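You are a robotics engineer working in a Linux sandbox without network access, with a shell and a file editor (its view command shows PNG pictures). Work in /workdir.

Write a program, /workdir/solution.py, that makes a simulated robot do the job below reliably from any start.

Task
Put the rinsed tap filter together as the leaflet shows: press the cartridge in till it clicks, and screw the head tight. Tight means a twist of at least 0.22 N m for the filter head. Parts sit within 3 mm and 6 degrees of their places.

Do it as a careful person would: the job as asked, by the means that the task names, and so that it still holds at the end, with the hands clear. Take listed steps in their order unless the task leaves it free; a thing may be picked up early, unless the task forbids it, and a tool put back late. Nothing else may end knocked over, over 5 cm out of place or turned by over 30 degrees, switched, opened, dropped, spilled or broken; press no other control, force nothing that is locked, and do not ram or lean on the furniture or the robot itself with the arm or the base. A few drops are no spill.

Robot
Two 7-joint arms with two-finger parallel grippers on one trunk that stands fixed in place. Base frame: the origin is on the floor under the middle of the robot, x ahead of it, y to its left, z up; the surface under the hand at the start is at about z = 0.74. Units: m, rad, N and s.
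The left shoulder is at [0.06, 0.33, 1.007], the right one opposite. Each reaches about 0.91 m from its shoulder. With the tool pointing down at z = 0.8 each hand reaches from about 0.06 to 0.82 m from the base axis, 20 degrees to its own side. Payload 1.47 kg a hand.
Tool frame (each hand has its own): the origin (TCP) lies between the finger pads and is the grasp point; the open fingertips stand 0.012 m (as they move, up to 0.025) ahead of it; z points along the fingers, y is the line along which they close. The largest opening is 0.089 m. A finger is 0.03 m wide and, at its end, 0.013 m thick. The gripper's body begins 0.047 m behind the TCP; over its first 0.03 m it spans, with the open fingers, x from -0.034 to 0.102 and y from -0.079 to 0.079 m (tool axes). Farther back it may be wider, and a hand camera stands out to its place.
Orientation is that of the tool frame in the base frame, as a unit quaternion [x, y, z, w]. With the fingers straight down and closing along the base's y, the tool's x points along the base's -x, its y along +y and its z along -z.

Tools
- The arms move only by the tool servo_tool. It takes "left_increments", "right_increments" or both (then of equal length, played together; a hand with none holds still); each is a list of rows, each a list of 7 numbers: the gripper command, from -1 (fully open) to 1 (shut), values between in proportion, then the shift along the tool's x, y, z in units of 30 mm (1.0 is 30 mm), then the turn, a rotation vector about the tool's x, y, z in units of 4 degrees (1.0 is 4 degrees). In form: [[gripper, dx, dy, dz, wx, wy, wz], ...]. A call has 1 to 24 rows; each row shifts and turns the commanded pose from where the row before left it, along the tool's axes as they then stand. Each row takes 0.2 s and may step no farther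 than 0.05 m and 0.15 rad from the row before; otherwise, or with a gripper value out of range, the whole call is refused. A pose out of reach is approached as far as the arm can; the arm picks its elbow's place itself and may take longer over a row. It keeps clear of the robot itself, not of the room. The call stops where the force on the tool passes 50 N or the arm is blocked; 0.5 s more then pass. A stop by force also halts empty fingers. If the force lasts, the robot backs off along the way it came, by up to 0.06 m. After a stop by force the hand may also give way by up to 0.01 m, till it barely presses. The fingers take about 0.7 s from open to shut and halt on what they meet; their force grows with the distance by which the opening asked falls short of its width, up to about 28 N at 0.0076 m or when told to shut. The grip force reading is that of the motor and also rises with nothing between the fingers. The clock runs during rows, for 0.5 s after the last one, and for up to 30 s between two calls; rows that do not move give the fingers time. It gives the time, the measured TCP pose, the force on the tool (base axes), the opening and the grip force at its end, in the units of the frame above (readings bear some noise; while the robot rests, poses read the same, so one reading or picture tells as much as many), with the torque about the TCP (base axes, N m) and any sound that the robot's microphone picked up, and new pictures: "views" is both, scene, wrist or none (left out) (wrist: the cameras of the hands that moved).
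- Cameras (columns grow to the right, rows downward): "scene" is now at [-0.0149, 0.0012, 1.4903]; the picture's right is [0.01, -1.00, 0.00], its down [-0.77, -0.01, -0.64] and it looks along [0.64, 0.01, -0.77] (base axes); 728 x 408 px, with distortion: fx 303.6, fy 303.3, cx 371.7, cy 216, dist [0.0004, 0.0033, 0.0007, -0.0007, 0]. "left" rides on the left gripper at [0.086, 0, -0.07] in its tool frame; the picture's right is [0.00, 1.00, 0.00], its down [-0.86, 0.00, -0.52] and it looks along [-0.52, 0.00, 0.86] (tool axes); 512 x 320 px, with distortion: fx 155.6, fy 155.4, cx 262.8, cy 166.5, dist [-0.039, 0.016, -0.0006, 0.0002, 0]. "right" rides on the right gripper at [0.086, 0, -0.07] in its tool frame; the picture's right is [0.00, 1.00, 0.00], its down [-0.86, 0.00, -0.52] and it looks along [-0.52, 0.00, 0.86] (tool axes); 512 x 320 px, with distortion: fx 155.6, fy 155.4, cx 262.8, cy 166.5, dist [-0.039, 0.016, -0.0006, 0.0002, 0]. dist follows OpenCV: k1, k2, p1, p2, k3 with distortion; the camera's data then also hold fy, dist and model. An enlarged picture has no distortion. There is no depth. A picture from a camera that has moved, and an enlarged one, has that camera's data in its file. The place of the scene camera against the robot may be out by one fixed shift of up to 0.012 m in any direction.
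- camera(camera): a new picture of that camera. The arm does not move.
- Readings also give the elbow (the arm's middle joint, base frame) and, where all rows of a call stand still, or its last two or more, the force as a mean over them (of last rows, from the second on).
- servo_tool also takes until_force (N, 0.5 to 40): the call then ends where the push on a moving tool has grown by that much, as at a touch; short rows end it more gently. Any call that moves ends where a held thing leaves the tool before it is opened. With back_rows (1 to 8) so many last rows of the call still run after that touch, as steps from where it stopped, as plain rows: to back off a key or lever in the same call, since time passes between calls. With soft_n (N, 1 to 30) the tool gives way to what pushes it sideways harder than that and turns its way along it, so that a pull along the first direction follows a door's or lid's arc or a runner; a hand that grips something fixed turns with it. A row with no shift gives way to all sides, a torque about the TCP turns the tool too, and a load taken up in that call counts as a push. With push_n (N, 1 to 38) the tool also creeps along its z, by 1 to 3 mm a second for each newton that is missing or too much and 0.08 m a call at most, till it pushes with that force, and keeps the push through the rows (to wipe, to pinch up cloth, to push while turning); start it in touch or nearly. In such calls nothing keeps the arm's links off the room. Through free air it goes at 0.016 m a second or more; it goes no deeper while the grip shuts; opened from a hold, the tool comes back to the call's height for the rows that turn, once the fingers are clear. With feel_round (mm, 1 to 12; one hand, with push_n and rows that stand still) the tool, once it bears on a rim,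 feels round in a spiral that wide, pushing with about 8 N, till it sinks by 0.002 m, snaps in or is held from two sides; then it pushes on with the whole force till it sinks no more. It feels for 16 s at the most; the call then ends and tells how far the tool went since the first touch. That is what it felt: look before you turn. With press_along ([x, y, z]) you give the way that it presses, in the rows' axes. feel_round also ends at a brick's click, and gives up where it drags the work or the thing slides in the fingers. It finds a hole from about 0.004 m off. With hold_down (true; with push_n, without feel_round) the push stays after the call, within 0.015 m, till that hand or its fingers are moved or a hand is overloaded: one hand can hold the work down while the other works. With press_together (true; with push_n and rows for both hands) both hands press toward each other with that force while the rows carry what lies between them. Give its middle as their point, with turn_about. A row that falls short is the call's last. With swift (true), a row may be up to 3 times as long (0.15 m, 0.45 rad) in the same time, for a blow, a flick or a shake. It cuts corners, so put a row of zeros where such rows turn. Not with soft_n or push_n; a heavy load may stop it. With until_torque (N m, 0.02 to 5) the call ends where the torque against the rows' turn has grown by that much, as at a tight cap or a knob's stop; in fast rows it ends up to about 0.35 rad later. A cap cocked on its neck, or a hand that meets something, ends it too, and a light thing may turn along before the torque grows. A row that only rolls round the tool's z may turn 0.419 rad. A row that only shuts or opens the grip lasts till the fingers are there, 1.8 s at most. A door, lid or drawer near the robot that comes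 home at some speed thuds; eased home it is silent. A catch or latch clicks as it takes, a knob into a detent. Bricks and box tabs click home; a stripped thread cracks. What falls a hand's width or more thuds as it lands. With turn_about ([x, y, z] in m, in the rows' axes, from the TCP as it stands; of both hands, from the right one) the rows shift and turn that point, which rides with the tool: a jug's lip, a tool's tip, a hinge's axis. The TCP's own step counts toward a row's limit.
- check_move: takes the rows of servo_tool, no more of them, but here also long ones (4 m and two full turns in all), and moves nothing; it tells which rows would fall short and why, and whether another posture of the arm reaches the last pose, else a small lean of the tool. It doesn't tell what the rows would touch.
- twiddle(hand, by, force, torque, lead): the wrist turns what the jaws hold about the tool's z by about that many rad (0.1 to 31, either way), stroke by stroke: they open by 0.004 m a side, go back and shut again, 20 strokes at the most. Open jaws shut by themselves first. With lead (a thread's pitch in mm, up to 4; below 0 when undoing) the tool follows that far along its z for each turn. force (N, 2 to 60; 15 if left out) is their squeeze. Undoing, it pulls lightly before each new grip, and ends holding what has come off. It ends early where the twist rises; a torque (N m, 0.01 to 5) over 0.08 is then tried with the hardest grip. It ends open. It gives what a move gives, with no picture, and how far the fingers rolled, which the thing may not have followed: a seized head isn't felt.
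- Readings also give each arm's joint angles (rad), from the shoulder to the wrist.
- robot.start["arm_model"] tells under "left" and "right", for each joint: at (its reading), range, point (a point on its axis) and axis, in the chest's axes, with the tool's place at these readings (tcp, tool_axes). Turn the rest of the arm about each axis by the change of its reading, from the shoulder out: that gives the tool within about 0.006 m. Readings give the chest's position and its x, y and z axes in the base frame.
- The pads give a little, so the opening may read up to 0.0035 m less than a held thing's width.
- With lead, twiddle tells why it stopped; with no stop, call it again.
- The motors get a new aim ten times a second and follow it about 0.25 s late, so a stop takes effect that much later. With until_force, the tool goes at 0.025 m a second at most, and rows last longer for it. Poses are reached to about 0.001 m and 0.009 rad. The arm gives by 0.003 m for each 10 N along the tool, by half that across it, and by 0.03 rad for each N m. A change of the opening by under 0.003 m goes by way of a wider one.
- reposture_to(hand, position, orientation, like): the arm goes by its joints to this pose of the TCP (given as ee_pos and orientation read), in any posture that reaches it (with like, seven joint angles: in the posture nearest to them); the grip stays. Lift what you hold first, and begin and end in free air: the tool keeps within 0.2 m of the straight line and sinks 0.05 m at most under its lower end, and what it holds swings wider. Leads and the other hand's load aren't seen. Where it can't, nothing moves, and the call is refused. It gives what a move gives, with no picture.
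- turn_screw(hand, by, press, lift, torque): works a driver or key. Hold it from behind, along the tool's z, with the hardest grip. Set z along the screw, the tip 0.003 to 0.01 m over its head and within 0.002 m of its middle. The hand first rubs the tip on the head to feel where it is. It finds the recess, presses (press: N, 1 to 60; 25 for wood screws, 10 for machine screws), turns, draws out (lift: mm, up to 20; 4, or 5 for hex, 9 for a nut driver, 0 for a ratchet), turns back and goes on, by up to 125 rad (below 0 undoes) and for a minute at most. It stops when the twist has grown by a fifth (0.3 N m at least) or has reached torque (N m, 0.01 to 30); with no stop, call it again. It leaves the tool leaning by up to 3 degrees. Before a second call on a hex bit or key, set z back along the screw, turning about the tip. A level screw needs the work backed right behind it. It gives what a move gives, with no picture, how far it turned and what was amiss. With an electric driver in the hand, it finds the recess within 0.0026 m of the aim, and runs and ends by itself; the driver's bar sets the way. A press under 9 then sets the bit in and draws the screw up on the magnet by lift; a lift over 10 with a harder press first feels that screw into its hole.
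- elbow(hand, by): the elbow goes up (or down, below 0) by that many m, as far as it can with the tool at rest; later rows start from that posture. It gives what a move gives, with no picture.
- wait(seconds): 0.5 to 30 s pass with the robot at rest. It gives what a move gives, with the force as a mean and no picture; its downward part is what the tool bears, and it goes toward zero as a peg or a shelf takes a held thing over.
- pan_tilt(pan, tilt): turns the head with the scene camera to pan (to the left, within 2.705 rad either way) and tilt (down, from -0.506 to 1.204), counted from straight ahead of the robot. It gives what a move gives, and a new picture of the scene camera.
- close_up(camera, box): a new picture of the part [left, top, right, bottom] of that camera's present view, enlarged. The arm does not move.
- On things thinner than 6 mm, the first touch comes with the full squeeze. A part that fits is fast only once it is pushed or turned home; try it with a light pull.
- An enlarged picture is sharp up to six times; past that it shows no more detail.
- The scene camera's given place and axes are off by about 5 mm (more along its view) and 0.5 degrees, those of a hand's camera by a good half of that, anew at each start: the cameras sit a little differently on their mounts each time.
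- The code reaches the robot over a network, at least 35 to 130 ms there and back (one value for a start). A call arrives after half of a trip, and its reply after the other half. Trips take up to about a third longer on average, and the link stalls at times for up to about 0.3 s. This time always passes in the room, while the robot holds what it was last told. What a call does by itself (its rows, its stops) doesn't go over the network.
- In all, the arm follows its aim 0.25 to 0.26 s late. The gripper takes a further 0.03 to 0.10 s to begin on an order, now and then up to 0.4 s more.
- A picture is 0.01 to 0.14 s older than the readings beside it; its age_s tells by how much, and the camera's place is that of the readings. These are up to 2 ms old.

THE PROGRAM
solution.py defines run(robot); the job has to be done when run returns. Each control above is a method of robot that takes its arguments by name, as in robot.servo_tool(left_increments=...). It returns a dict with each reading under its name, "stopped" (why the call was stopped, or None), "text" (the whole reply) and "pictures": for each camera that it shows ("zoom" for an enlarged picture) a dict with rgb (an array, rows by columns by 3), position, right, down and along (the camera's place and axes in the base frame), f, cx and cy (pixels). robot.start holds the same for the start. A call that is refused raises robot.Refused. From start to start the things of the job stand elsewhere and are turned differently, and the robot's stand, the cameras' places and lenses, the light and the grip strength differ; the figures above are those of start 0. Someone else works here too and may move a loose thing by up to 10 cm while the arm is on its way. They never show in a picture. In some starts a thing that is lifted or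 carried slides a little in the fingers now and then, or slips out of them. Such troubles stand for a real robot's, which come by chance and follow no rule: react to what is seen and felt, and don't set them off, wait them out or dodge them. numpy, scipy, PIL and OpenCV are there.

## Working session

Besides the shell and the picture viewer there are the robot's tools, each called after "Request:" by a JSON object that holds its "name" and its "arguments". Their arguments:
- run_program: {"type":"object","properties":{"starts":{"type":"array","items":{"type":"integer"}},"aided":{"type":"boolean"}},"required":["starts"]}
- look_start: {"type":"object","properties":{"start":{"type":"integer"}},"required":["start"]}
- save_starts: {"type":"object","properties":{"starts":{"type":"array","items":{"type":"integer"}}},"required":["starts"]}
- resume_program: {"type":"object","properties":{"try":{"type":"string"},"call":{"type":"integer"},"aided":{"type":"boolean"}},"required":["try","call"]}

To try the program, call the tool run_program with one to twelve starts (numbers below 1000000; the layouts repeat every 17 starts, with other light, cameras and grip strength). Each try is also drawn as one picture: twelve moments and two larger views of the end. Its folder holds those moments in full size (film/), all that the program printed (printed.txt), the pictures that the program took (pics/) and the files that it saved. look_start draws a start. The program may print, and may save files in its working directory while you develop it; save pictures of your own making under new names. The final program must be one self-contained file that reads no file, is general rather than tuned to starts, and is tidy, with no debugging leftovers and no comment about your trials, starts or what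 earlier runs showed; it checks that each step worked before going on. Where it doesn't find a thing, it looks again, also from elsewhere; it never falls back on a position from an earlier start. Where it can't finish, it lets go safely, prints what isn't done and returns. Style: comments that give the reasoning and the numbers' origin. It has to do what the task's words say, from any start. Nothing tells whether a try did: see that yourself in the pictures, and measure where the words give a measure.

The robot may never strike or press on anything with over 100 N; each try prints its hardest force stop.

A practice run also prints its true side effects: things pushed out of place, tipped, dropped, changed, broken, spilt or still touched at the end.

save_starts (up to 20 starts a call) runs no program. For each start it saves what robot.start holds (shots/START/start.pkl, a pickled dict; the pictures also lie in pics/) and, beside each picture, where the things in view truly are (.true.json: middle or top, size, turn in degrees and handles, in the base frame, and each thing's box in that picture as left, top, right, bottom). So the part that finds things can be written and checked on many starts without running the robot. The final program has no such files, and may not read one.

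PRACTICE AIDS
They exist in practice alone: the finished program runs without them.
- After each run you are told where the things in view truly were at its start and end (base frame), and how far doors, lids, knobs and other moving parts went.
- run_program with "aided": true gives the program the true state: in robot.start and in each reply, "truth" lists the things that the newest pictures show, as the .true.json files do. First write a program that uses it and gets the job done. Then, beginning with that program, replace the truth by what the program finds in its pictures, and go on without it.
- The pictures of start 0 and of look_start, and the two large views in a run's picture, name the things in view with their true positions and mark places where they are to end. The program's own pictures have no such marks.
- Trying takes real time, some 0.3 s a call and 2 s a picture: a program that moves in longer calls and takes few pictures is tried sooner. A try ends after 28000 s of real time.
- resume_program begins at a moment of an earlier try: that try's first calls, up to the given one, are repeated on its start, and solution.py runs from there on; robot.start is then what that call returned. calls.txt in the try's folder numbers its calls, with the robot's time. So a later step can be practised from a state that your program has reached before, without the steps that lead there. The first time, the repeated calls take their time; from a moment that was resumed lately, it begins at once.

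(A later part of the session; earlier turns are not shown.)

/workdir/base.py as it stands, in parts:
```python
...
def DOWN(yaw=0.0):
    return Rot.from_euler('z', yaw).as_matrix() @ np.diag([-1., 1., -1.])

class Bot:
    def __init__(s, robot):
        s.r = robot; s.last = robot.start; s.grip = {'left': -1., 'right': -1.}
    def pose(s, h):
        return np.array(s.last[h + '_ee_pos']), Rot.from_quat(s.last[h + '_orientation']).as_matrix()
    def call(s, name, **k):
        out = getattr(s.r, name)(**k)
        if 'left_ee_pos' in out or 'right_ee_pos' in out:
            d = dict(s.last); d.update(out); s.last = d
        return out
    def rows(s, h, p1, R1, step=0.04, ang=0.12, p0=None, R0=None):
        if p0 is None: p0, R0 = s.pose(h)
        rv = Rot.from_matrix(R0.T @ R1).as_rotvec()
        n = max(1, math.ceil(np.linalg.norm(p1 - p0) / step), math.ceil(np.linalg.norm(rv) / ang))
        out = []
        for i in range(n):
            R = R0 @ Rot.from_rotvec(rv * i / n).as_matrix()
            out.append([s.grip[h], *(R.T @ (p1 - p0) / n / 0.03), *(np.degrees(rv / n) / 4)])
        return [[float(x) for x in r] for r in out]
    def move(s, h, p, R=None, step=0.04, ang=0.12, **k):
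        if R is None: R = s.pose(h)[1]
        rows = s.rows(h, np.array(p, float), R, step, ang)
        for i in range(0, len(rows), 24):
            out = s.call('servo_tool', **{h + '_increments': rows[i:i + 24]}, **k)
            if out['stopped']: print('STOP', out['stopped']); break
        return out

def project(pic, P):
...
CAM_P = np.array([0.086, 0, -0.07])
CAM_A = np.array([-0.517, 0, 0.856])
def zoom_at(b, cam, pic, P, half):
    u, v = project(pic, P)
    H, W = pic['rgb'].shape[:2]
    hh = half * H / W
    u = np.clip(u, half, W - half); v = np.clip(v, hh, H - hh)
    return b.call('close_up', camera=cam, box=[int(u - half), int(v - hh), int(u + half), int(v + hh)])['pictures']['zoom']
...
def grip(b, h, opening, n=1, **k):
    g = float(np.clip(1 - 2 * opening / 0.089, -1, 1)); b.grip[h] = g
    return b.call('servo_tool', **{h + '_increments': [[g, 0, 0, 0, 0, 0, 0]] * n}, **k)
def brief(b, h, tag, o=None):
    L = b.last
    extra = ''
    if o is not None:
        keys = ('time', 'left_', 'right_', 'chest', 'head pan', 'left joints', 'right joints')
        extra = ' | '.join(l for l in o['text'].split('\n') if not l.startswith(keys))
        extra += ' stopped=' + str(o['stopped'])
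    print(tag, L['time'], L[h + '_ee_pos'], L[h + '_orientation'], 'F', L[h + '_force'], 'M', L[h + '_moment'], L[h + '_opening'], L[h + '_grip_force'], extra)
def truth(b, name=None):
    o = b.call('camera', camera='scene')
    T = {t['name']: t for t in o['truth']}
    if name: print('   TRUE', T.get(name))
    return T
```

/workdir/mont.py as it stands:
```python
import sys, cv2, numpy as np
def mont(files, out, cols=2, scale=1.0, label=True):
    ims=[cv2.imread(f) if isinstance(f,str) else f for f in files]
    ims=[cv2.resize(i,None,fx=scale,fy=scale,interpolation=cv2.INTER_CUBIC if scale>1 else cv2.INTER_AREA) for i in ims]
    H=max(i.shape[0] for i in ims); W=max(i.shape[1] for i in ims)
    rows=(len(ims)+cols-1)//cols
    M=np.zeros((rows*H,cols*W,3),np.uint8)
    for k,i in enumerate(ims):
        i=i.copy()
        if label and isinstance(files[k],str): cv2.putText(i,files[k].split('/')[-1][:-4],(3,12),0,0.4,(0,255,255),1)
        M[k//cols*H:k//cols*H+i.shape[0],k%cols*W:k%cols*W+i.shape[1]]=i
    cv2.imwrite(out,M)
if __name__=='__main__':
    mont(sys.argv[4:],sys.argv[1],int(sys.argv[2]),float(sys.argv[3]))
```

```bash
cd /workdir; cut -c1-400 runs/005_start7/printed.txt | sed -n 32,36p; cat > probe4.py <<'EOF'
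def run(robot):
    b = Bot(robot)
    h = 'right'; D = DOWN(0)
    b.move('left', [0.35, 0.35, 1.05])
    b.move(h, [0.555, -0.06, 0.95], D); brief(b, h, 'at')
    def rel(d, n=1, tag='', still=0, **k):
        o = b.call('servo_tool', right_increments=[[-1, d[0] / 30 / n, d[1] / 30 / n, d[2] / 30 / n, 0, 0, 0]] * n + [[-1, 0, 0, 0, 0, 0, 0]] * still, **k)
        brief(b, h, f'rel {d} {tag}')
    for i in range(3): rel([0, 0, 0])
    for i in range(10): rel([0, 0, 2])
    for i in range(6): rel([0.3, 0, 0])
    for i in range(6): rel([-0.3, 0, 0])
    for i in range(6): rel([0, 0.3, 0])
    for i in range(6): rel([0, -0.3, 0])
    for i in range(4):
        rel([0, 0, -30], 2); rel([0, 0, 30], 2)
    for i in range(3):
        rel([0, 60, 0], 2); rel([0, -60, 0], 2)
    for i in range(3):
        rel([60, 0, 0], 2); rel([-60, 0, 0], 2, still=3)
    o = b.call('wait', seconds=2); brief(b, h, 'wait', o)
    o = robot.check_move(right_increments=[[-1, -10, 0, 0, 0, 0, 0], [-1, 0, 0, 0, 0, 0, 20], [-1, 0, 0, 0, 0, 0, 40]]); print(o)
    o = robot.check_move(right_increments=[[-1, 1, 0, 0, 0, 0, 0], [-1, 0, 0, 0, 0, 0, 20], [-1, 0, 0, 0, 0, 0, -60]]); print(o)
    o = robot.check_move(right_increments=[[-1, 1, 0, 0, 0, 0, 0]]); print(o)
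EOF
cat base.py probe4.py > solution.py
```

```text
z 0.842 54.1 [0.5553, -0.0602, 0.843] [0.003, 1.0, 0.0, -0.001] F [0.6, -1.6, 10.0] M [-0.12, 0.0, 0.01] 0.03 27.6 heard: snap stopped=None
z 0.840 54.8 [0.5558, -0.0602, 0.8429] [0.0, 1.0, 0.0, -0.002] F [0.7, -2.6, 14.5] M [-0.12, 0.01, -0.02] 0.03 27.8  stopped=None
z 0.838 55.6 [0.5559, -0.06, 0.843] [0.001, 1.0, 0.0, 0.003] F [-1.0, -5.5, 23.0] M [-0.22, 0.06, 0.03] 0.03 28.1  stopped=None
STOP stopped in row 1 (right hand): the force on the tool passed its limit at 50 N (the readings are from after the stop); the commanded pose is now the measured one
z 0.836 56.6 [0.5559, -0.0596, 0.839] [-0.003, 1.0, 0.0, 0.0] F [0.3, -0.9, 1.0] M [-0.04, 0.0, 0.02] 0.0297 27.9 stops so far: 1, the hardest at 50 N | stopped in row 1 (right hand): the force on the tool passed its limit at 50 N (the readings are from after the stop); the commanded pose is now the measured one stopped=stopped in row 1 (right hand): the force on the tool passed its limit at 50 N 
```

Request:
{"name": "run_program", "arguments": {"starts": [7], "aided": true}}

```text
start 7: the program ran to its end; ended at 56 s after 63 calls; force stops 0; side effects: none; picture: runs/006_start7/film.png
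truly, at the start (base frame, m): mesh sleeve middle [0.42, -0.106, 0.776], turned -42.0 degrees; sealing ring middle [0.51, -0.18, 0.76], turned -90.0 degrees; filter cartridge middle [0.651, -0.057, 0.791], turned 34.0 degrees; filter head middle [0.488, 0.044, 0.778], turned 68.0 degrees; filter bowl middle [0.555, -0.06, 0.782], turned -90.0 degrees; steel plate middle [0.555, -0.06, 0.751], turned -90.0 degrees
truly, at the end (base frame, m): mesh sleeve middle [0.42, -0.106, 0.776], turned -42.0 degrees; sealing ring middle [0.51, -0.18, 0.76], turned -90.0 degrees; filter cartridge middle [0.651, -0.057, 0.791], turned 34.0 degrees; filter head middle [0.488, 0.044, 0.778], turned 68.0 degrees; filter bowl middle [0.555, -0.06, 0.782], turned -90.0 degrees; steel plate middle [0.555, -0.06, 0.751], turned -90.0 degrees; tap filter leaflet middle [0.854, -0.008, 0.873], turned -107.0 degrees
'text': 'right hand would fall short: row 3 (row 3: joint 7 at its end (1 is at the shoulder); short by 0.0 m and 1.588 rad; another posture of the arm reaches the last pose)', 'right hand would fall short': 'row 3 (row 3: joint 7 at its end (1 is at the shoulder); short by 0.0 m and 1.588 rad; another posture of the arm reaches the last pose)', 'truth': [{'name': 'mesh sleeve', 'centre': [0.42, -0.106, 0.776], 'size': [0.039, 0.039, 0.072], 'yaw': -42.0, 'tilt': 0, 'foot_top_z': [0.74, 0.812]}, {'name': 'sealing ring', 'centre': [0.51, -0.18, 0.76], 'size': [0.057, 0.057, 0.004], 'yaw': -90.0, 'tilt': 0, 'foot_top_z': [0.758, 0.762]}, {'name': 'filter cartridge', 'centre': [0.651, -0.057, 0.791], 'size': [0.03, 0.03, 0.083], 'yaw': 34.0, 'tilt': 0, 'foot_top_z': [0.75, 0.833]}, {'name': 'filter head', 'centre': [0.488, 0.044, 0.778], 'size': [0.057, 0.057, 0.056], 'yaw':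 68.0, 'tilt': 0, 'foot_top_z': [0.75, 0.806]}, {'name': 'filter bowl', 'centre': [0.555, -0.06, 0.782], 'size': [0.054, 0.062, 0.064], 'yaw': -90.0, 'tilt': 0, 'foot_top_z': [0.75, 0.814]}, {'name': 'steel plate', 'centre': [0.555, -0.06, 0.751], 'size': [0.36, 0.22, 0.022], 'yaw': -90.0, 'tilt': 0, 'foot_top_z': [0.74, 0.762]}, {'name': 'tap filter leaflet', 'centre': [0.854, -0.008, 0.873], 'size': [0.42, 0.193, 0.265], 'yaw': -107.0, 'tilt': 0, 'foot_top_z': [0.74, 1.005]}], 'pictures': {}}
{'stopped': None, 'text': 'every row is in reach', 'every row is in reach': '', 'truth': [{'name': 'mesh sleeve', 'centre': [0.42, -0.106, 0.776], 'size': [0.039, 0.039, 0.072], 'yaw': -42.0, 'tilt': 0, 'foot_top_z': [0.74, 0.812]}, {'name': 'sealing ring', 'centre': [0.51, -0.18, 0.76], 'size': [0.057, 0.057, 0.004], 'yaw': -90.0, 'tilt': 0, 'foot_top_z': [0.758, 0.762]}, {'name': 'filter cartridge', 'centre': [0.651, -0.057, 0.791], 'size': [0.03, 0.03, 0.083], 'yaw': 34.0, 'tilt': 0, 'foot_top_z': [0.75, 0.833]}, {'name': 'filter head', 'centre': [0.488, 0.044, 0.778], 'size': [0.057, 0.057, 0.056], 'yaw': 68.0, 'tilt': 0, 'foot_top_z': [0.75, 0.806]}, {'name': 'filter bowl', 'centre': [0.555, -0.06, 0.782], 'size': [0.054, 0.062, 0.064], 'yaw': -90.0, 'tilt': 0, 'foot_top_z': [0.75, 0.814]}, {'name': 'steel plate', 'centre': [0.555, -0.06, 0.751], 'size': [0.36, 0.22, 0.022], 'yaw': -90.0, 'tilt': 0, 'foot_top_z': [0.74, 0.762]}, {'name': 'tap filter leaflet', 'centre': [0.854, -0.008, 0.873], 'size': [0.42, 0.193, 0.265], 'yaw': -107.0, 'tilt': 0, 'foot_top_z': [0.74, 1.005]}], 'pictures': {}}
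```

```bash
cd /workdir; cut -c1-500 runs/006_start7/printed.txt | sed 's/ M \[.*//; s/.truth.*//' | head -62
```

```text
at 3.6 [0.5584, -0.0599, 0.9476] [0.0, 1.0, -0.001, -0.002] F [0.4, 0.1, 0.0]
rel [0, 0, 0]  4.3 [0.5582, -0.0607, 0.9474] [0.001, 1.0, 0.0, 0.0] F [-0.5, 0.3, -0.7]
rel [0, 0, 0]  5.0 [0.5582, -0.0607, 0.9473] [0.001, 1.0, 0.0, 0.0] F [-0.7, -0.1, 0.0]
rel [0, 0, 0]  5.8 [0.5582, -0.0607, 0.9473] [0.001, 1.0, 0.0, 0.0] F [-0.8, 0.3, -1.1]
rel [0, 0, 2]  6.5 [0.5573, -0.0605, 0.946] [0.001, 1.0, 0.0, 0.0] F [0.3, -0.1, 0.0]
rel [0, 0, 2]  7.3 [0.5564, -0.0593, 0.9439] [0.001, 1.0, 0.0, 0.0] F [-0.1, 0.2, 0.1]
rel [0, 0, 2]  8.0 [0.5565, -0.0592, 0.943] [0.001, 1.0, 0.0, 0.0] F [1.1, -0.2, 0.6]
rel [0, 0, 2]  8.8 [0.5558, -0.0597, 0.9412] [0.001, 1.0, 0.0, 0.0] F [-0.8, -0.2, 0.3]
rel [0, 0, 2]  9.5 [0.556, -0.0594, 0.9392] [0.001, 1.0, 0.0, 0.0] F [0.3, -0.2, 0.3]
rel [0, 0, 2]  10.2 [0.5539, -0.0592, 0.9373] [0.0, 1.0, 0.0, 0.0] F [0.2, 0.0, 0.1]
rel [0, 0, 2]  11.0 [0.5539, -0.0592, 0.9348] [0.001, 1.0, 0.0, -0.001] F [-0.4, 0.0, 0.7]
rel [0, 0, 2]  11.7 [0.5539, -0.0594, 0.933] [0.001, 1.0, 0.0, 0.0] F [-0.4, -1.2, -1.5]
rel [0, 0, 2]  12.5 [0.5541, -0.0593, 0.9311] [0.0, 1.0, 0.0, 0.0] F [0.4, 0.1, 0.0]
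rel [0, 0, 2]  13.2 [0.5543, -0.0596, 0.9289] [0.001, 1.0, 0.0, 0.0] F [-0.1, -0.3, -0.1]
rel [0.3, 0, 0]  13.9 [0.5542, -0.0594, 0.9301] [0.0, 1.0, 0.0, 0.0] F [0.3, -0.8, -0.9]
rel [0.3, 0, 0]  14.7 [0.5543, -0.0594, 0.9301] [0.001, 1.0, 0.0, 0.0] F [-0.3, 0.2, -0.1]
rel [0.3, 0, 0]  15.4 [0.5542, -0.0604, 0.93] [0.001, 1.0, 0.0, 0.0] F [0.5, -0.4, -0.1]
rel [0.3, 0, 0]  16.2 [0.5532, -0.0602, 0.9301] [0.0, 1.0, 0.0, 0.0] F [0.2, -0.2, -0.7]
rel [0.3, 0, 0]  16.9 [0.5533, -0.0604, 0.9301] [0.001, 1.0, 0.0, 0.0] F [0.5, 0.4, 0.1]
rel [0.3, 0, 0]  17.6 [0.553, -0.0594, 0.93] [0.001, 1.0, 0.0, 0.0] F [-0.6, 0.6, -0.8]
rel [-0.3, 0, 0]  18.4 [0.553, -0.0594, 0.93] [0.001, 1.0, 0.0, 0.0] F [0.9, 0.0, 0.7]
rel [-0.3, 0, 0]  19.1 [0.553, -0.0594, 0.93] [0.001, 1.0, 0.0, 0.0] F [0.5, -0.5, 0.3]
rel [-0.3, 0, 0]  19.9 [0.553, -0.0593, 0.93] [0.001, 1.0, 0.0, 0.0] F [-0.5, -0.7, -0.1]
rel [-0.3, 0, 0]  20.6 [0.5531, -0.0594, 0.93] [0.001, 1.0, 0.0, 0.0] F [-0.2, -1.0, -0.2]
rel [-0.3, 0, 0]  21.4 [0.5542, -0.0596, 0.9289] [0.001, 1.0, 0.0, 0.0] F [0.1, -0.4, 0.1]
rel [-0.3, 0, 0]  22.1 [0.554, -0.0595, 0.9302] [0.0, 1.0, 0.0, 0.0] F [0.4, 0.2, -0.7]
rel [0, 0.3, 0]  22.9 [0.554, -0.0596, 0.9301] [0.001, 1.0, 0.0, 0.0] F [-0.3, -0.4, 0.6]
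rel [0, 0.3, 0]  23.6 [0.554, -0.0596, 0.9301] [0.001, 1.0, 0.0, 0.0] F [-0.5, 0.4, 0.6]
rel [0, 0.3, 0]  24.3 [0.555, -0.0583, 0.9301] [0.001, 1.0, 0.0, 0.0] F [-0.1, -0.2, -0.7]
rel [0, 0.3, 0]  25.1 [0.555, -0.058, 0.9309] [0.0, 1.0, 0.0, 0.0] F [0.6, 0.4, -1.1]
rel [0, 0.3, 0]  26.0 [0.5557, -0.0579, 0.9308] [0.0, 1.0, 0.0, 0.0] F [-0.2, -0.1, -0.9]
rel [0, 0.3, 0]  26.7 [0.5555, -0.058, 0.9307] [0.0, 1.0, 0.0, 0.0] F [-0.2, 0.4, 0.9]
rel [0, -0.3, 0]  27.5 [0.5547, -0.0588, 0.93] [0.001, 1.0, 0.0, 0.0] F [0.5, 0.0, -0.2]
rel [0, -0.3, 0]  28.2 [0.5547, -0.0588, 0.9297] [0.001, 1.0, 0.0, 0.0] F [0.7, -0.1, 0.0]
rel [0, -0.3, 0]  28.9 [0.5547, -0.0588, 0.9297] [0.001, 1.0, 0.0, 0.0] F [0.0, 0.7, 0.5]
rel [0, -0.3, 0]  29.7 [0.5557, -0.0586, 0.9287] [0.0, 1.0, 0.0, 0.0] F [-0.4, 0.2, 0.0]
rel [0, -0.3, 0]  30.4 [0.5557, -0.0586, 0.9288] [0.001, 1.0, 0.0, 0.0] F [-0.3, -0.5, 0.6]
rel [0, -0.3, 0]  31.2 [0.5545, -0.0597, 0.9289] [0.001, 1.0, 0.0, 0.0] F [-1.3, 0.3, 0.0]
rel [0, 0, -30]  32.1 [0.5552, -0.0578, 0.9583] [0.0, 1.0, 0.0, 0.0] F [1.1, 0.0, -0.3]
rel [0, 0, 30]  33.1 [0.5553, -0.0568, 0.9274] [0.0, 1.0, 0.0, -0.001] F [-0.2, 0.1, 0.3]
rel [0, 0, -30]  34.0 [0.5549, -0.0571, 0.9573] [0.001, 1.0, 0.0, 0.0] F [0.1, 0.1, -0.6]
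rel [0, 0, 30]  35.0 [0.5555, -0.0578, 0.9284] [0.001, 1.0, 0.0, -0.001] F [-0.7, 0.7, 1.1]
rel [0, 0, -30]  35.9 [0.5537, -0.0587, 0.9587] [0.001, 1.0, 0.0, 0.0] F [-0.3, 0.0, 0.6]
rel [0, 0, 30]  36.9 [0.5545, -0.0597, 0.9303] [0.001, 1.0, 0.0, -0.001] F [0.2, -0.2, 1.2]
rel [0, 0, -30]  37.8 [0.5542, -0.059, 0.9601] [0.001, 1.0, 0.0, 0.0] F [0.2, 0.2, 0.3]
rel [0, 0, 30]  38.7 [0.5547, -0.0583, 0.9299] [0.0, 1.0, 0.0, -0.001] F [-0.3, 0.0, 0.1]
rel [0, 60, 0]  39.8 [0.5526, 0.0013, 0.9296] [0.0, 1.0, 0.0, -0.001] F [0.3, -0.5, -0.3]
rel [0, -60, 0]  40.9 [0.5541, -0.0582, 0.9296] [0.001, 1.0, 0.0, 0.0] F [-1.1, -0.8, 0.6]
rel [0, 60, 0]  41.9 [0.5564, 0.0016, 0.9302] [0.001, 1.0, -0.001, -0.001] F [0.0, 0.6, -0.1]
rel [0, -60, 0]  42.8 [0.5542, -0.0581, 0.9288] [0.0, 1.0, 0.001, 0.001] F [0.3, 0.6, 0.2]
rel [0, 60, 0]  43.8 [0.5565, 0.0018, 0.9268] [0.001, 1.0, -0.001, -0.001] F [-0.5, -0.1, -0.3]
rel [0, -60, 0]  45.4 [0.5528, -0.0607, 0.9302] [0.001, 1.0, 0.0, 0.0] F [0.9, 0.4, 0.7]
rel [60, 0, 0]  46.4 [0.493, -0.0611, 0.9276] [0.002, 1.0, -0.001, 0.002] F [1.4, -0.1, 0.0]
rel [-60, 0, 0]  47.9 [0.5524, -0.0593, 0.9302] [0.001, 1.0, 0.0, 0.0] F [0.0, -0.2, -0.4]
rel [60, 0, 0]  48.9 [0.4934, -0.0634, 0.9287] [0.001, 1.0, 0.0, 0.002] F [0.3, 0.1, -0.4]
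rel [-60, 0, 0]  50.4 [0.5545, -0.058, 0.9292] [0.001, 1.0, 0.0, 0.0] F [-0.6, 0.7, -0.6]
rel [60, 0, 0]  51.5 [0.4942, -0.0583, 0.9288] [0.001, 1.0, 0.0, 0.001] F [-0.1, -0.3, -0.4]
rel [-60, 0, 0]  53.0 [0.5548, -0.0595, 0.9295] [0.001, 1.0, 0.0, 0.0] F [0.0, 0.3, 0.3]
wait 55.6 [0.5547, -0.0594, 0.9295] [0.001, 1.0, 0.0, 0.0] F [0.6, -0.1, -0.1]
{'stopped': None, 'text': 'right hand would fall short: row 1, 2, 3 (row 1: joint 1 at its end (1 is at the shoulder); short by 0.175 m and 0.0 rad; no clear posture reaches the last pose from here)', 'right hand would fall short': 'row 1, 2, 3 (row 1: joint 1 at its end (1 is at the shoulder); short by 0.175 m and 0.0 rad; no clear posture reaches the last pose from here)', 
{'stopped': None, 'text': 'right hand would fall short: row 3 (row 3: joint 7 at its end (1 is at the shoulder); short by 0.0 m and 1.588 rad; another posture of the arm reaches the last pose)', 'right hand would fall short': 'row 3 (row 3: joint 7 at its end (1 is at the shoulder); short by 0.0 m and 1.588 rad; another posture of the arm reaches the last pose)', 
{'stopped': None, 'text': 'every row is in reach', 'every row is in reach': '', 
```

```bash
cd /workdir; python3 - <<'EOF'
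s=open('base.py').read()
s=s.replace("""s.grip = {'left': -1., 'right': -1.}
""","""s.grip = {'left': -1., 'right': -1.}
        s.cmd = {h: s.pose(h) for h in ('left', 'right')}
""")
s=s.replace("if p0 is None: p0, R0 = s.pose(h)","p0, R0 = s.cmd[h]")
s=s.replace("if R is None: R = s.pose(h)[1]","if R is None: R = s.cmd[h][1]")
s=s.replace("""            if out['stopped']: print('STOP', out['stopped']); break
        return out
""","""            if out['stopped']: break
        s.cmd[h] = s.pose(h) if out['stopped'] else (np.array(p, float), R)
        return out
    def settle(s, h, p, tol=0.0005, n=6):
        for i in range(n):
            e = np.array(p) - s.pose(h)[0]
            if np.linalg.norm(e[:2]) < tol: break
            s.move(h, s.cmd[h][0] + 0.6 * e)
        s.cmd[h] = (np.array(p, float), s.cmd[h][1])
""")
s=s.replace("extra += ' stopped=' + str(o['stopped'])","pass")
open('base.py','w').write(s)
EOF
cat > probe5.py <<'EOF'
def run(robot):
    b = Bot(robot)
    h = 'right'; D = DOWN(0)
    T = truth(b)
    bowl = np.array(T['filter bowl']['centre'])
    def xy(p, z): return [p[0], p[1], z]
    c = T['mesh sleeve']['centre']
    grip(b, h, 0.065)
    b.move(h, xy(c, 0.92), D); b.move(h, xy(c, 0.85), D); b.settle(h, xy(c, 0.85))
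    b.move(h, xy(c, 0.812 - 0.012 + 0.0244), D, step=0.01); brief(b, h, 'at')
    o = grip(b, h, 0, views='wrist'); brief(b, h, 'grip', o)
    b.move(h, xy(c, 0.94), D); b.move(h, xy(bowl, 0.94), D); b.settle(h, xy(bowl, 0.93)); brief(b, h, 'over'); truth(b, 'mesh sleeve')
    b.call('camera', camera='right')
    for z in list(np.arange(0.92, 0.838, -0.005)) + [0.838, 0.836]:
        o = b.move(h, xy(bowl, z), D, step=0.005, until_force=5); brief(b, h, f'z {z:.3f}', o)
        if o['stopped']: break
    truth(b, 'mesh sleeve')
    o = grip(b, h, 0.06); brief(b, h, 'rel', o); truth(b, 'mesh sleeve')
    b.move(h, xy(bowl, 0.92), D, views='wrist')
    c = T['sealing ring']['centre']
    grip(b, h, 0.075)
    R = DOWN(0)
    b.move(h, xy(c, 0.92), R); b.move(h, xy(c, 0.80), R); b.settle(h, xy(c, 0.80))
    b.move(h, xy(c, 0.7595 + 0.0216), R, step=0.005); brief(b, h, 'at')
    o = grip(b, h, 0.052, views='wrist'); brief(b, h, 'grip', o)
    b.move(h, xy(c, 0.885), R); truth(b, 'sealing ring'); b.move(h, xy(bowl, 0.885), R); b.settle(h, xy(bowl, 0.88)); brief(b, h, 'over'); truth(b, 'sealing ring')
    b.call('camera', camera='right')
    for z in np.arange(0.87, 0.81, -0.004):
        o = b.move(h, xy(bowl, z), R, step=0.004, until_force=4); brief(b, h, f'z {z:.3f}', o)
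        if o['stopped']: break
    truth(b, 'sealing ring')
    o = grip(b, h, 0.07); brief(b, h, 'rel', o); truth(b, 'sealing ring')
    b.move(h, xy(bowl, 0.92), D, views='wrist')
    c = T['filter head']['centre']
    grip(b, h, 0.08)
    b.move(h, xy(c, 0.92), D); b.move(h, xy(c, 0.84), D); b.settle(h, xy(c, 0.84))
    b.move(h, xy(c, 0.765 + 0.0216), D, step=0.01); brief(b, h, 'at')
    o = grip(b, h, 0, views='wrist'); brief(b, h, 'grip', o)
    b.move(h, xy(c, 0.89), D); b.move(h, xy(bowl, 0.89), D); b.settle(h, xy(bowl, 0.885)); brief(b, h, 'over'); truth(b, 'filter head')
    b.call('camera', camera='right')
    for z in np.arange(0.875, 0.83, -0.004):
        o = b.move(h, xy(bowl, z), D, step=0.004, until_force=4); brief(b, h, f'z {z:.3f}', o)
        if o['stopped']: break
    truth(b, 'filter head')
EOF
cat base.py probe5.py > solution.py
```

```text
(no output)
```

Request:
{"name": "resume_program", "arguments": {"try": "005_start7", "call": 59, "aided": true}}

```text
start 7: the program ran to its end; ended at 153 s after 106 calls; force stops 0; side effects: filter head is still touched; picture: runs/007_start7/film.png
truly, at the start (base frame, m): mesh sleeve middle [0.42, -0.106, 0.776], turned -42.0 degrees; sealing ring middle [0.51, -0.18, 0.76], turned -90.0 degrees; filter cartridge middle [0.651, -0.057, 0.791], turned 34.0 degrees; filter head middle [0.488, 0.044, 0.778], turned 68.0 degrees; filter bowl middle [0.555, -0.06, 0.782], turned -90.0 degrees; steel plate middle [0.555, -0.06, 0.751], turned -90.0 degrees
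truly, at the end (base frame, m): mesh sleeve middle [0.555, -0.059, 0.792], turned -42.0 degrees; sealing ring middle [0.509, -0.186, 0.76], turned 84.0 degrees; filter cartridge middle [0.555, -0.059, 0.798], turned 33.0 degrees; filter head middle [0.557, -0.062, 0.842], turned 68.0 degrees; filter bowl middle [0.555, -0.06, 0.782], turned -90.0 degrees; steel plate middle [0.555, -0.06, 0.751], turned -90.0 degrees; tap filter leaflet middle [0.854, -0.008, 0.873], turned -107.0 degrees
 0.02, 0.01] 0.0517 0.0 
z 0.818 127.2 [0.5549, -0.0605, 0.8227] [-0.001, 1.0, 0.001, -0.002] F [-0.4, -0.3, 2.1] M [0.01, 0.0, 0.02] 0.0517 0.1 stopped in row 2 (right hand): the force on the tool changed by as much as was asked; the commanded pose now lies on the row's line, as far along as the tool got
   TRUE {'name': 'sealing ring', 'centre': [0.509, -0.186, 0.76], 'size': [0.057, 0.057, 0.004], 'yaw': 84.0, 'tilt': 180, 'foot_top_z': [0.758, 0.762]}
rel 128.4 [0.5548, -0.0607, 0.8223] [-0.001, 1.0, 0.001, -0.002] F [-0.4, -0.1, 0.3] M [-0.02, 0.01, -0.02] 0.0695 0.0 
   TRUE {'name': 'sealing ring', 'centre': [0.509, -0.186, 0.76], 'size': [0.057, 0.057, 0.004], 'yaw': 84.0, 'tilt': 180, 'foot_top_z': [0.758, 0.762]}
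at 139.3 [0.4879, 0.0437, 0.7875] [-0.002, 1.0, -0.001, 0.0] F [-0.3, 0.0, 0.6] M [-0.04, 0.04, -0.03] 0.0794 0.1 
grip 140.9 [0.488, 0.0435, 0.7879] [-0.002, 1.0, -0.001, 0.0] F [0.2, -0.4, 0.2] M [0.03, 0.0, 0.02] 0.0568 28.0 
over 144.3 [0.5546, -0.0598, 0.8879] [-0.002, 1.0, -0.001, 0.0] F [0.1, 0.4, -0.4] M [0.01, 0.0, 0.01] 0.0568 27.5 
   TRUE {'name': 'filter head', 'centre': [0.555, -0.06, 0.878], 'size': [0.057, 0.057, 0.056], 'yaw': 68.0, 'tilt': 0, 'foot_top_z': [0.85, 0.906]}
z 0.875 145.6 [0.5554, -0.0613, 0.8773] [-0.002, 1.0, -0.001, 0.0] F [-0.4, -0.5, -0.6] M [0.0, -0.01, 0.02] 0.0568 28.0 
z 0.871 146.5 [0.5572, -0.061, 0.8734] [-0.002, 1.0, -0.001, 0.0] F [0.4, -0.3, -0.8] M [0.01, 0.02, -0.02] 0.0568 28.3 
z 0.867 147.5 [0.5569, -0.0609, 0.8682] [-0.002, 1.0, -0.001, 0.0] F [-1.0, 0.1, -0.2] M [-0.01, 0.0, 0.0] 0.0568 28.0 
z 0.863 148.6 [0.5565, -0.0609, 0.8646] [-0.002, 1.0, -0.001, 0.0] F [-0.2, 1.1, -0.8] M [0.02, 0.02, 0.02] 0.0568 27.8 
z 0.859 149.5 [0.5568, -0.0612, 0.8604] [-0.002, 1.0, -0.001, 0.0] F [0.2, 0.1, -1.3] M [0.0, 0.0, 0.0] 0.0568 27.4 
z 0.855 150.5 [0.5566, -0.0623, 0.857] [-0.002, 1.0, -0.001, 0.0] F [0.2, 0.5, -0.6] M [0.0, -0.03, 0.01] 0.0568 27.6 
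z 0.851 151.4 [0.5568, -0.0617, 0.8529] [-0.002, 1.0, -0.001, 0.0] F [0.6, 0.0, -0.7] M [0.03, -0.02, 0.01] 0.0568 27.9 
z 0.847 152.7 [0.5568, -0.0619, 0.8518] [-0.002, 1.0, -0.001, 0.0] F [-0.7, -0.1, -0.1] M [0.04, 0.0, 0.02] 0.0568 27.3 stopped in row 2 (right hand): the force on the tool changed by as much as was asked; the commanded pose now lies on the row's line, as far along as the tool got
   TRUE {'name': 'filter head', 'centre': [0.557, -0.062, 0.842], 'size': [0.057, 0.057, 0.056], 'yaw': 68.0, 'tilt': 0, 'foot_top_z': [0.814, 0.87]}
```

```bash
cd /workdir; cut -c1-250 runs/007_start7/printed.txt | sed 's/\[-0.00[0-9], 1.0, [^]]*\]//' | head -52;  python3 mont.py pics/b.png 3 1 $(ls runs/007_start7/pics/*right.png | tail -9)
```

```text
at 67.9 [0.4202, -0.1061, 0.8235]  F [0.2, 0.1, 0.1] M [-0.01, 0.0, -0.01] 0.0644 0.0 
grip 69.0 [0.4202, -0.106, 0.8237]  F [-0.4, -0.5, 0.2] M [0.02, 0.02, -0.02] 0.0386 28.1 
over 76.0 [0.5554, -0.0595, 0.9308]  F [-0.5, 0.3, -0.1] M [0.01, -0.02, -0.01] 0.0386 27.8 
   TRUE {'name': 'mesh sleeve', 'centre': [0.555, -0.059, 0.883], 'size': [0.039, 0.039, 0.072], 'yaw': -42.0, 'tilt': 0, 'foot_top_z': [0.847, 0.919]}
z 0.920 77.3 [0.5548, -0.059, 0.9207]  F [0.2, 0.0, -0.8] M [-0.03, 0.01, 0.02] 0.0386 28.1 
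z 0.915 78.2 [0.5535, -0.0594, 0.9156]  F [0.5, -0.1, -0.6] M [0.03, -0.02, -0.02] 0.0386 28.2 
z 0.910 79.2 [0.5541, -0.0591, 0.9118]  F [-0.1, -0.5, 0.6] M [0.0, 0.0, 0.01] 0.0386 27.6 
z 0.905 80.1 [0.5543, -0.0591, 0.9066]  F [-0.4, -0.9, -0.7] M [0.01, -0.02, -0.03] 0.0386 27.8 
z 0.900 81.1 [0.5545, -0.0593, 0.9011]  F [-0.3, -0.4, 0.1] M [0.0, 0.0, -0.02] 0.0386 27.8 
z 0.895 82.0 [0.5547, -0.0595, 0.8961]  F [0.3, 0.3, 0.1] M [-0.03, 0.0, 0.01] 0.0386 28.2 
z 0.890 83.0 [0.5548, -0.0589, 0.8914]  F [-0.9, -0.5, -1.1] M [-0.04, 0.01, 0.04] 0.0386 28.0 
z 0.885 83.9 [0.5553, -0.0588, 0.8853]  F [0.6, 0.7, 0.1] M [-0.03, 0.01, 0.02] 0.0386 28.0 
z 0.880 84.8 [0.5549, -0.059, 0.8815]  F [-0.4, -0.3, -0.9] M [-0.03, -0.02, 0.01] 0.0386 27.9 
z 0.875 85.8 [0.5549, -0.0598, 0.8757]  F [0.5, 0.4, -1.3] M [-0.01, -0.01, -0.01] 0.0386 28.2 
z 0.870 86.7 [0.5554, -0.0599, 0.8714]  F [-0.2, -0.2, -1.3] M [0.0, 0.0, 0.0] 0.0386 27.9 
z 0.865 87.7 [0.5544, -0.0598, 0.867]  F [-0.4, 0.6, -0.4] M [0.01, -0.01, -0.02] 0.0386 27.7 
z 0.860 88.6 [0.5545, -0.0594, 0.8613]  F [-0.2, 0.3, 0.6] M [-0.02, -0.03, 0.0] 0.0386 27.5 
z 0.855 89.6 [0.5542, -0.0589, 0.8563]  F [-0.1, -0.2, 0.2] M [0.01, -0.04, 0.01] 0.0386 28.4 
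z 0.850 90.6 [0.5554, -0.0592, 0.8512]  F [-0.1, 0.4, 0.2] M [0.03, 0.03, -0.01] 0.0386 28.0 
z 0.845 91.8 [0.5542, -0.0598, 0.846]  F [-0.1, 0.4, -0.4] M [-0.01, 0.03, -0.01] 0.0386 28.3 
z 0.840 92.7 [0.5541, -0.059, 0.8407]  F [0.5, -0.1, -0.3] M [-0.03, -0.01, -0.01] 0.0386 28.4 
z 0.838 93.4 [0.555, -0.0589, 0.8396]  F [-0.2, -0.3, 1.2] M [0.01, -0.04, -0.05] 0.0386 27.6 
z 0.836 94.2 [0.5547, -0.0588, 0.8396]  F [0.5, -0.5, 3.7] M [-0.03, 0.03, -0.02] 0.0386 27.8 
   TRUE {'name': 'mesh sleeve', 'centre': [0.555, -0.059, 0.792], 'size': [0.039, 0.039, 0.072], 'yaw': -42.0, 'tilt': 0, 'foot_top_z': [0.756, 0.828]}
rel 95.2 [0.5545, -0.0589, 0.837]  F [0.1, -0.4, 0.1] M [0.0, 0.0, -0.01] 0.0597 0.0 
   TRUE {'name': 'mesh sleeve', 'centre': [0.555, -0.059, 0.792], 'size': [0.039, 0.039, 0.072], 'yaw': -42.0, 'tilt': 0, 'foot_top_z': [0.756, 0.828]}
at 105.2 [0.5088, -0.1788, 0.782]  F [0.0, 0.0, -0.6] M [-0.03, -0.01, -0.01] 0.0746 0.0 
grip 106.1 [0.5087, -0.179, 0.7819]  F [0.5, 0.1, 0.1] M [0.04, 0.02, 0.03] 0.0517 0.0 
   TRUE {'name': 'sealing ring', 'centre': [0.509, -0.186, 0.76], 'size': [0.057, 0.057, 0.004], 'yaw': 84.0, 'tilt': 180, 'foot_top_z': [0.758, 0.762]}
over 113.5 [0.5542, -0.06, 0.8801]  F [0.4, -0.1, 0.6] M [0.0, 0.0, -0.02] 0.0517 0.1 
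   TRUE {'name': 'sealing ring', 'centre': [0.509, -0.186, 0.76], 'size': [0.057, 0.057, 0.004], 'yaw': 84.0, 'tilt': 180, 'foot_top_z': [0.758, 0.762]}
z 0.870 114.7 [0.5544, -0.0602, 0.8702]  F [-0.7, 0.7, 0.8] M [0.0, 0.0, 0.0] 0.0517 0.0 
z 0.866 115.7 [0.5549, -0.0611, 0.8659]  F [0.5, 0.1, 0.4] M [-0.01, 0.0, -0.01] 0.0517 0.0 
z 0.862 116.6 [0.5551, -0.0601, 0.8611]  F [-0.2, 0.1, 0.5] M [0.03, 0.03, -0.01] 0.0517 0.1 
z 0.858 117.6 [0.5552, -0.0608, 0.8578]  F [0.6, 0.1, 0.4] M [-0.03, -0.02, -0.02] 0.0517 0.0 
z 0.854 118.5 [0.555, -0.0603, 0.8539]  F [-1.3, -0.1, 0.5] M [0.01, 0.04, 0.02] 0.0517 0.1 
z 0.850 119.5 [0.5552, -0.0606, 0.8501]  F [-0.3, -0.8, -0.4] M [-0.02, 0.01, 0.05] 0.0517 0.1 
z 0.846 120.4 [0.555, -0.0609, 0.8455]  F [-0.2, -0.3, -0.4] M [-0.03, 0.01, 0.0] 0.0517 0.2 
z 0.842 121.4 [0.5539, -0.0597, 0.8411]  F [0.0, -0.2, 0.1] M [-0.01, 0.03, 0.02] 0.0517 0.1 
z 0.838 122.3 [0.5536, -0.0609, 0.8379]  F [-0.1, -0.1, -0.9] M [-0.01, -0.01, 0.0] 0.0517 0.1 
z 0.834 123.3 [0.5537, -0.0609, 0.8332]  F [0.5, 0.7, 0.2] M [-0.02, 0.01, 0.0] 0.0517 0.0 
z 0.830 124.2 [0.5552, -0.0595, 0.8295]  F [-0.3, -0.4, 0.6] M [0.0, 0.01, -0.04] 0.0517 0.1 
z 0.826 125.2 [0.5554, -0.0612, 0.8257]  F [-0.1, 0.6, 0.0] M [-0.03, -0.01, 0.0] 0.0517 0.0 
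z 0.822 126.1 [0.5549, -0.0608, 0.8227]  F [-0.2, -0.2, 1.6] M [0.06, 0.02, 0.01] 0.0517 0.0 
z 0.818 127.2 [0.5549, -0.0605, 0.8227]  F [-0.4, -0.3, 2.1] M [0.01, 0.0, 0.02] 0.0517 0.1 stopped in row 2 (right hand): the force on the tool changed by as much as was asked; the commanded pose now lies on the row's lin
   TRUE {'name': 'sealing ring', 'centre': [0.509, -0.186, 0.76], 'size': [0.057, 0.057, 0.004], 'yaw': 84.0, 'tilt': 180, 'foot_top_z': [0.758, 0.762]}
rel 128.4 [0.5548, -0.0607, 0.8223]  F [-0.4, -0.1, 0.3] M [-0.02, 0.01, -0.02] 0.0695 0.0 
   TRUE {'name': 'sealing ring', 'centre': [0.509, -0.186, 0.76], 'size': [0.057, 0.057, 0.004], 'yaw': 84.0, 'tilt': 180, 'foot_top_z': [0.758, 0.762]}
at 139.3 [0.4879, 0.0437, 0.7875]  F [-0.3, 0.0, 0.6] M [-0.04, 0.04, -0.03] 0.0794 0.1 
grip 140.9 [0.488, 0.0435, 0.7879]  F [0.2, -0.4, 0.2] M [0.03, 0.0, 0.02] 0.0568 28.0 
over 144.3 [0.5546, -0.0598, 0.8879]  F [0.1, 0.4, -0.4] M [0.01, 0.0, 0.01] 0.0568 27.5 
   TRUE {'name': 'filter head', 'centre': [0.555, -0.06, 0.878], 'size': [0.057, 0.057, 0.056], 'yaw': 68.0, 'tilt': 0, 'foot_top_z': [0.85, 0.906]}
```

View /workdir/pics/b.png

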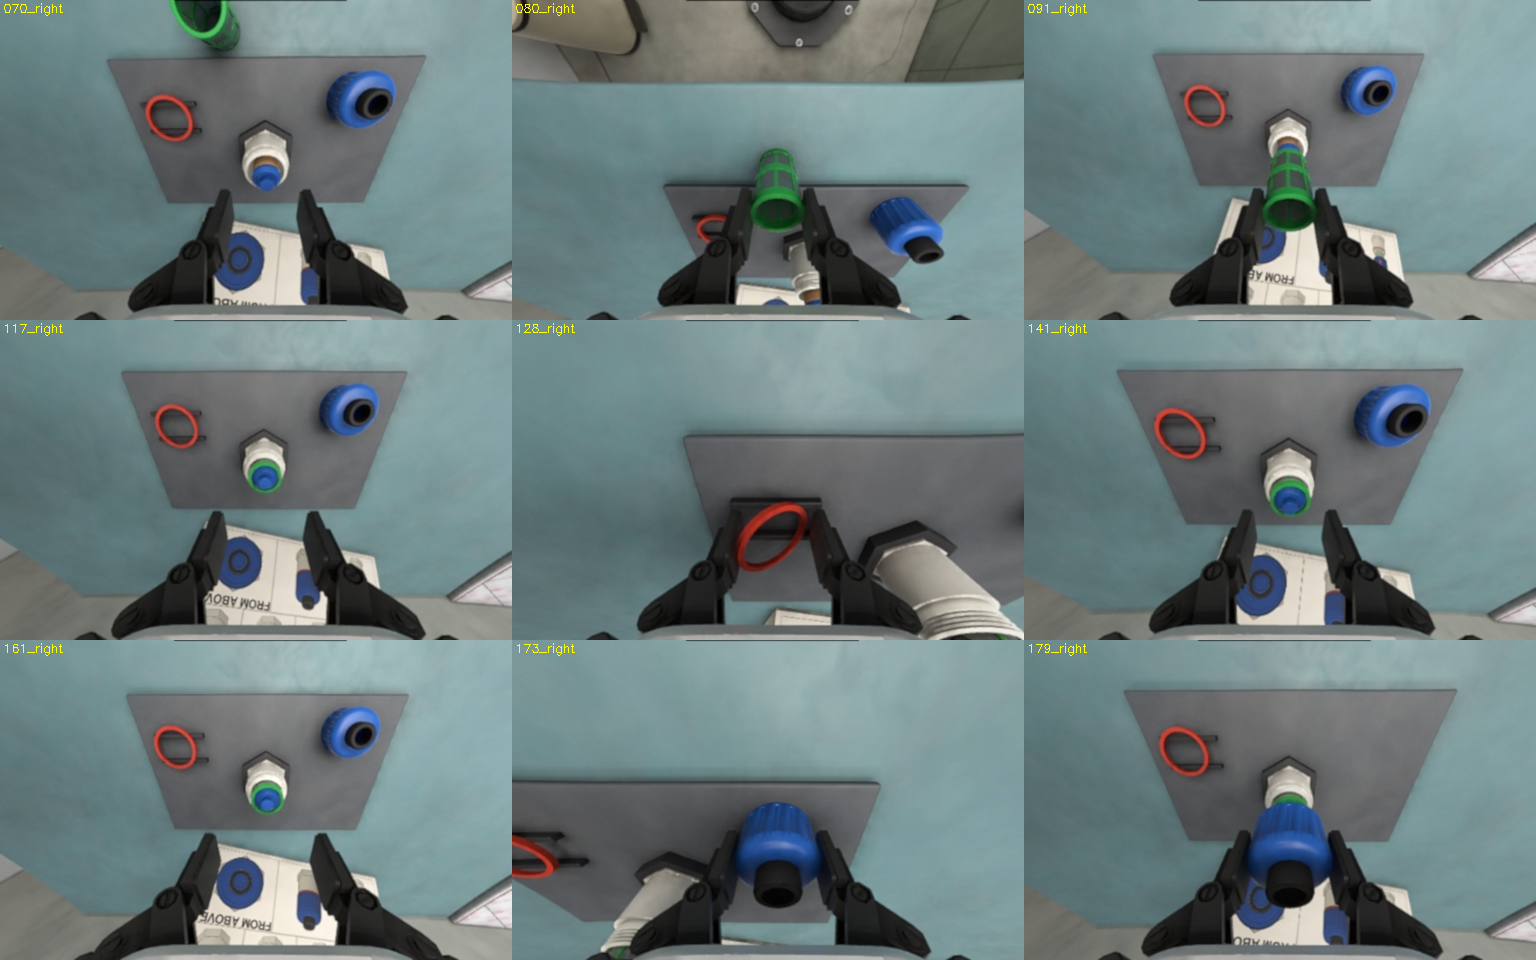

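```bash
cd /workdir; cat > probe6.py <<'EOF'
def run(robot):
    b = Bot(robot)
    r = np.radians
    P = np.array([0.50, -0.10, 0.92])
    b.move('right', P, DOWN(0))
    # left camera looks along -y, level
    RL = DOWN(r(-90)) @ Rot.from_euler('y', r(-45)).as_matrix()
    print(RL, RL @ CAM_A)
    pl = P + [0, 0, 0.10] - RL @ (CAM_P + 0.42 * CAM_A)
    o = b.move('left', pl, RL); brief(b, 'left', 'L', o)
    for yaw in (0, 90):
        b.move('right', P, DOWN(r(-yaw)))
        for op in (0.089, 0.057, 0.03):
            if yaw == 0 and op != 0.057: continue
            grip(b, 'right', op); brief(b, 'right', 'R')
            pic = b.call('camera', camera='left')['pictures']['left']
            zoom_at(b, 'left', pic, P + [0, 0, 0.09], 110)
            zoom_at(b, 'left', pic, P + [0, 0, 0.01], 42)
            print(b.last['right_joint angles'])
    b.call('camera', camera='scene')
EOF
cat base.py probe6.py > solution.py
```

```text
(no output)
```

Request:
{"name": "run_program", "arguments": {"starts": [0]}}

```text
start 0: the program ran to its end; ended at 16 s after 21 calls; force stops 0; side effects: none; picture: runs/008_start0/film.png
truly, at the start (base frame, m): mesh sleeve middle [0.702, -0.074, 0.759], turned -92.0 degrees; sealing ring middle [0.51, -0.18, 0.76], turned -90.0 degrees; filter cartridge middle [0.526, 0.173, 0.755], turned -1.0 degrees; filter head middle [0.642, -0.208, 0.778], turned 6.0 degrees; filter bowl middle [0.555, -0.06, 0.782], turned -90.0 degrees; steel plate middle [0.555, -0.06, 0.751], turned -90.0 degrees
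truly, at the end (base frame, m): mesh sleeve middle [0.702, -0.074, 0.759], turned -92.0 degrees; sealing ring middle [0.51, -0.18, 0.76], turned -90.0 degrees; filter cartridge middle [0.526, 0.173, 0.755], turned -1.0 degrees; filter head middle [0.642, -0.208, 0.778], turned 6.0 degrees; filter bowl middle [0.555, -0.06, 0.782], turned -90.0 degrees; steel plate middle [0.555, -0.06, 0.751], turned -90.0 degrees; tap filter leaflet middle [0.846, -0.102, 0.873], turned -93.0 degrees
[[-1.57009246e-16  1.00000000e+00  1.57009246e-16]
 [ 7.07106781e-01  2.22044605e-16 -7.07106781e-01]
 [-7.07106781e-01  0.00000000e+00 -7.07106781e-01]] [ 2.15573695e-16 -9.70857611e-01 -2.39709199e-01]
L 6.1 [0.4778, 0.1811, 1.1273] [0.554, 0.766, -0.231, 0.231] F [-0.2, 0.0, -0.3] M [0.01, 0.02, 0.03] 0.089 0.1 left hand out of reach, approached as far as the arm can: row 13 (row 13: joint 7 at its end (1 is at the shoulder); short by 0.009 m and 0.087 rad)
R 8.0 [0.4997, -0.1004, 0.9204] [0.0, 1.0, 0.0, 0.0] F [0.5, 0.5, 0.2] M [0.0, -0.01, 0.04] 0.0568 0.0 
[1.042, 0.159, -0.586, 2.016, 0.105, 0.995, -2.738]
R 12.9 [0.4996, -0.0999, 0.9196] [0.708, 0.706, 0.001, -0.001] F [0.8, 0.1, -0.3] M [-0.03, -0.01, 0.02] 0.0885 0.0 
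[1.18, 0.178, -0.733, 2.018, 0.143, 0.995, -1.192]
R 14.3 [0.4997, -0.0999, 0.9196] [0.708, 0.706, 0.001, -0.001] F [-0.2, 0.3, 0.4] M [0.01, -0.02, -0.01] 0.057 0.1 
[1.18, 0.178, -0.733, 2.018, 0.143, 0.995, -1.192]
R 15.8 [0.4997, -0.0999, 0.9196] [0.708, 0.706, 0.001, -0.001] F [0.5, 0.3, 0.6] M [-0.02, 0.02, -0.04] 0.0303 0.1 
[1.18, 0.178, -0.733, 2.018, 0.143, 0.995, -1.192]
```

```bash
cd /workdir; cat > util.py <<'EOF'
import json, cv2, numpy as np
def load(path):
    path=path[:-4] if path.endswith('.png') else path
    d=json.load(open(path+'.json'))
    p={k:(np.array(v) if isinstance(v,list) else v) for k,v in d.items()}
    p['rgb']=cv2.imread(path+'.png')[:,:,::-1].copy()
    return p
EOF
python3 - <<'EOF'
from util import *; from base import project; from mont import mont
import glob
fs=sorted(glob.glob('runs/008_start0/pics/*zoom.png')); print(fs)
out=[]
for k,f in enumerate(fs):
    p=load(f); P=np.array([0.4997,-0.1,0.92])
    big=k%2==0
    s=0.0005 if big else 0.00025
    us=np.arange(-0.13,0.13,s) if big else np.arange(-0.065,0.065,s)
    zs=np.arange(0.26,-0.04,-s) if big else np.arange(0.06,-0.04,-s)
    U,Z=np.meshgrid(us,zs)
    X=P+np.stack([U,0*U,Z],-1)
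    uv=project(p,X).astype(np.float32)
    im=cv2.remap(p['rgb'][:,:,::-1],uv[...,0],uv[...,1],cv2.INTER_CUBIC)
    im=(255*(im/255.)**0.55).astype(np.uint8)
    st=0.02 if big else 0.01
    for u in np.arange(-0.12,0.13,st):
        c=int((u-us[0])/s); cv2.line(im,(c,0),(c,im.shape[0]),(0,200,255) if abs(u)>1e-6 else (0,0,255),1); cv2.putText(im,f'{u*1000:.0f}',(c,10),0,0.35,(0,0,255))
    for z in np.arange(-0.04,0.27,st):
        c=int((zs[0]-z)/s); cv2.line(im,(0,c),(im.shape[1],c),(0,200,255) if abs(z)>1e-6 else (0,0,255),1); cv2.putText(im,f'{z*1000:.0f}',(0,c),0,0.35,(0,0,255))
    out.append(im)
mont([out[0],out[2],out[4],out[1],out[3],out[5]],'pics/a.png',3)
EOF
```

```text
['runs/008_start0/pics/007_zoom.png', 'runs/008_start0/pics/008_zoom.png', 'runs/008_start0/pics/013_zoom.png', 'runs/008_start0/pics/014_zoom.png', 'runs/008_start0/pics/017_zoom.png', 'runs/008_start0/pics/018_zoom.png', 'runs/008_start0/pics/021_zoom.png', 'runs/008_start0/pics/022_zoom.png']
```

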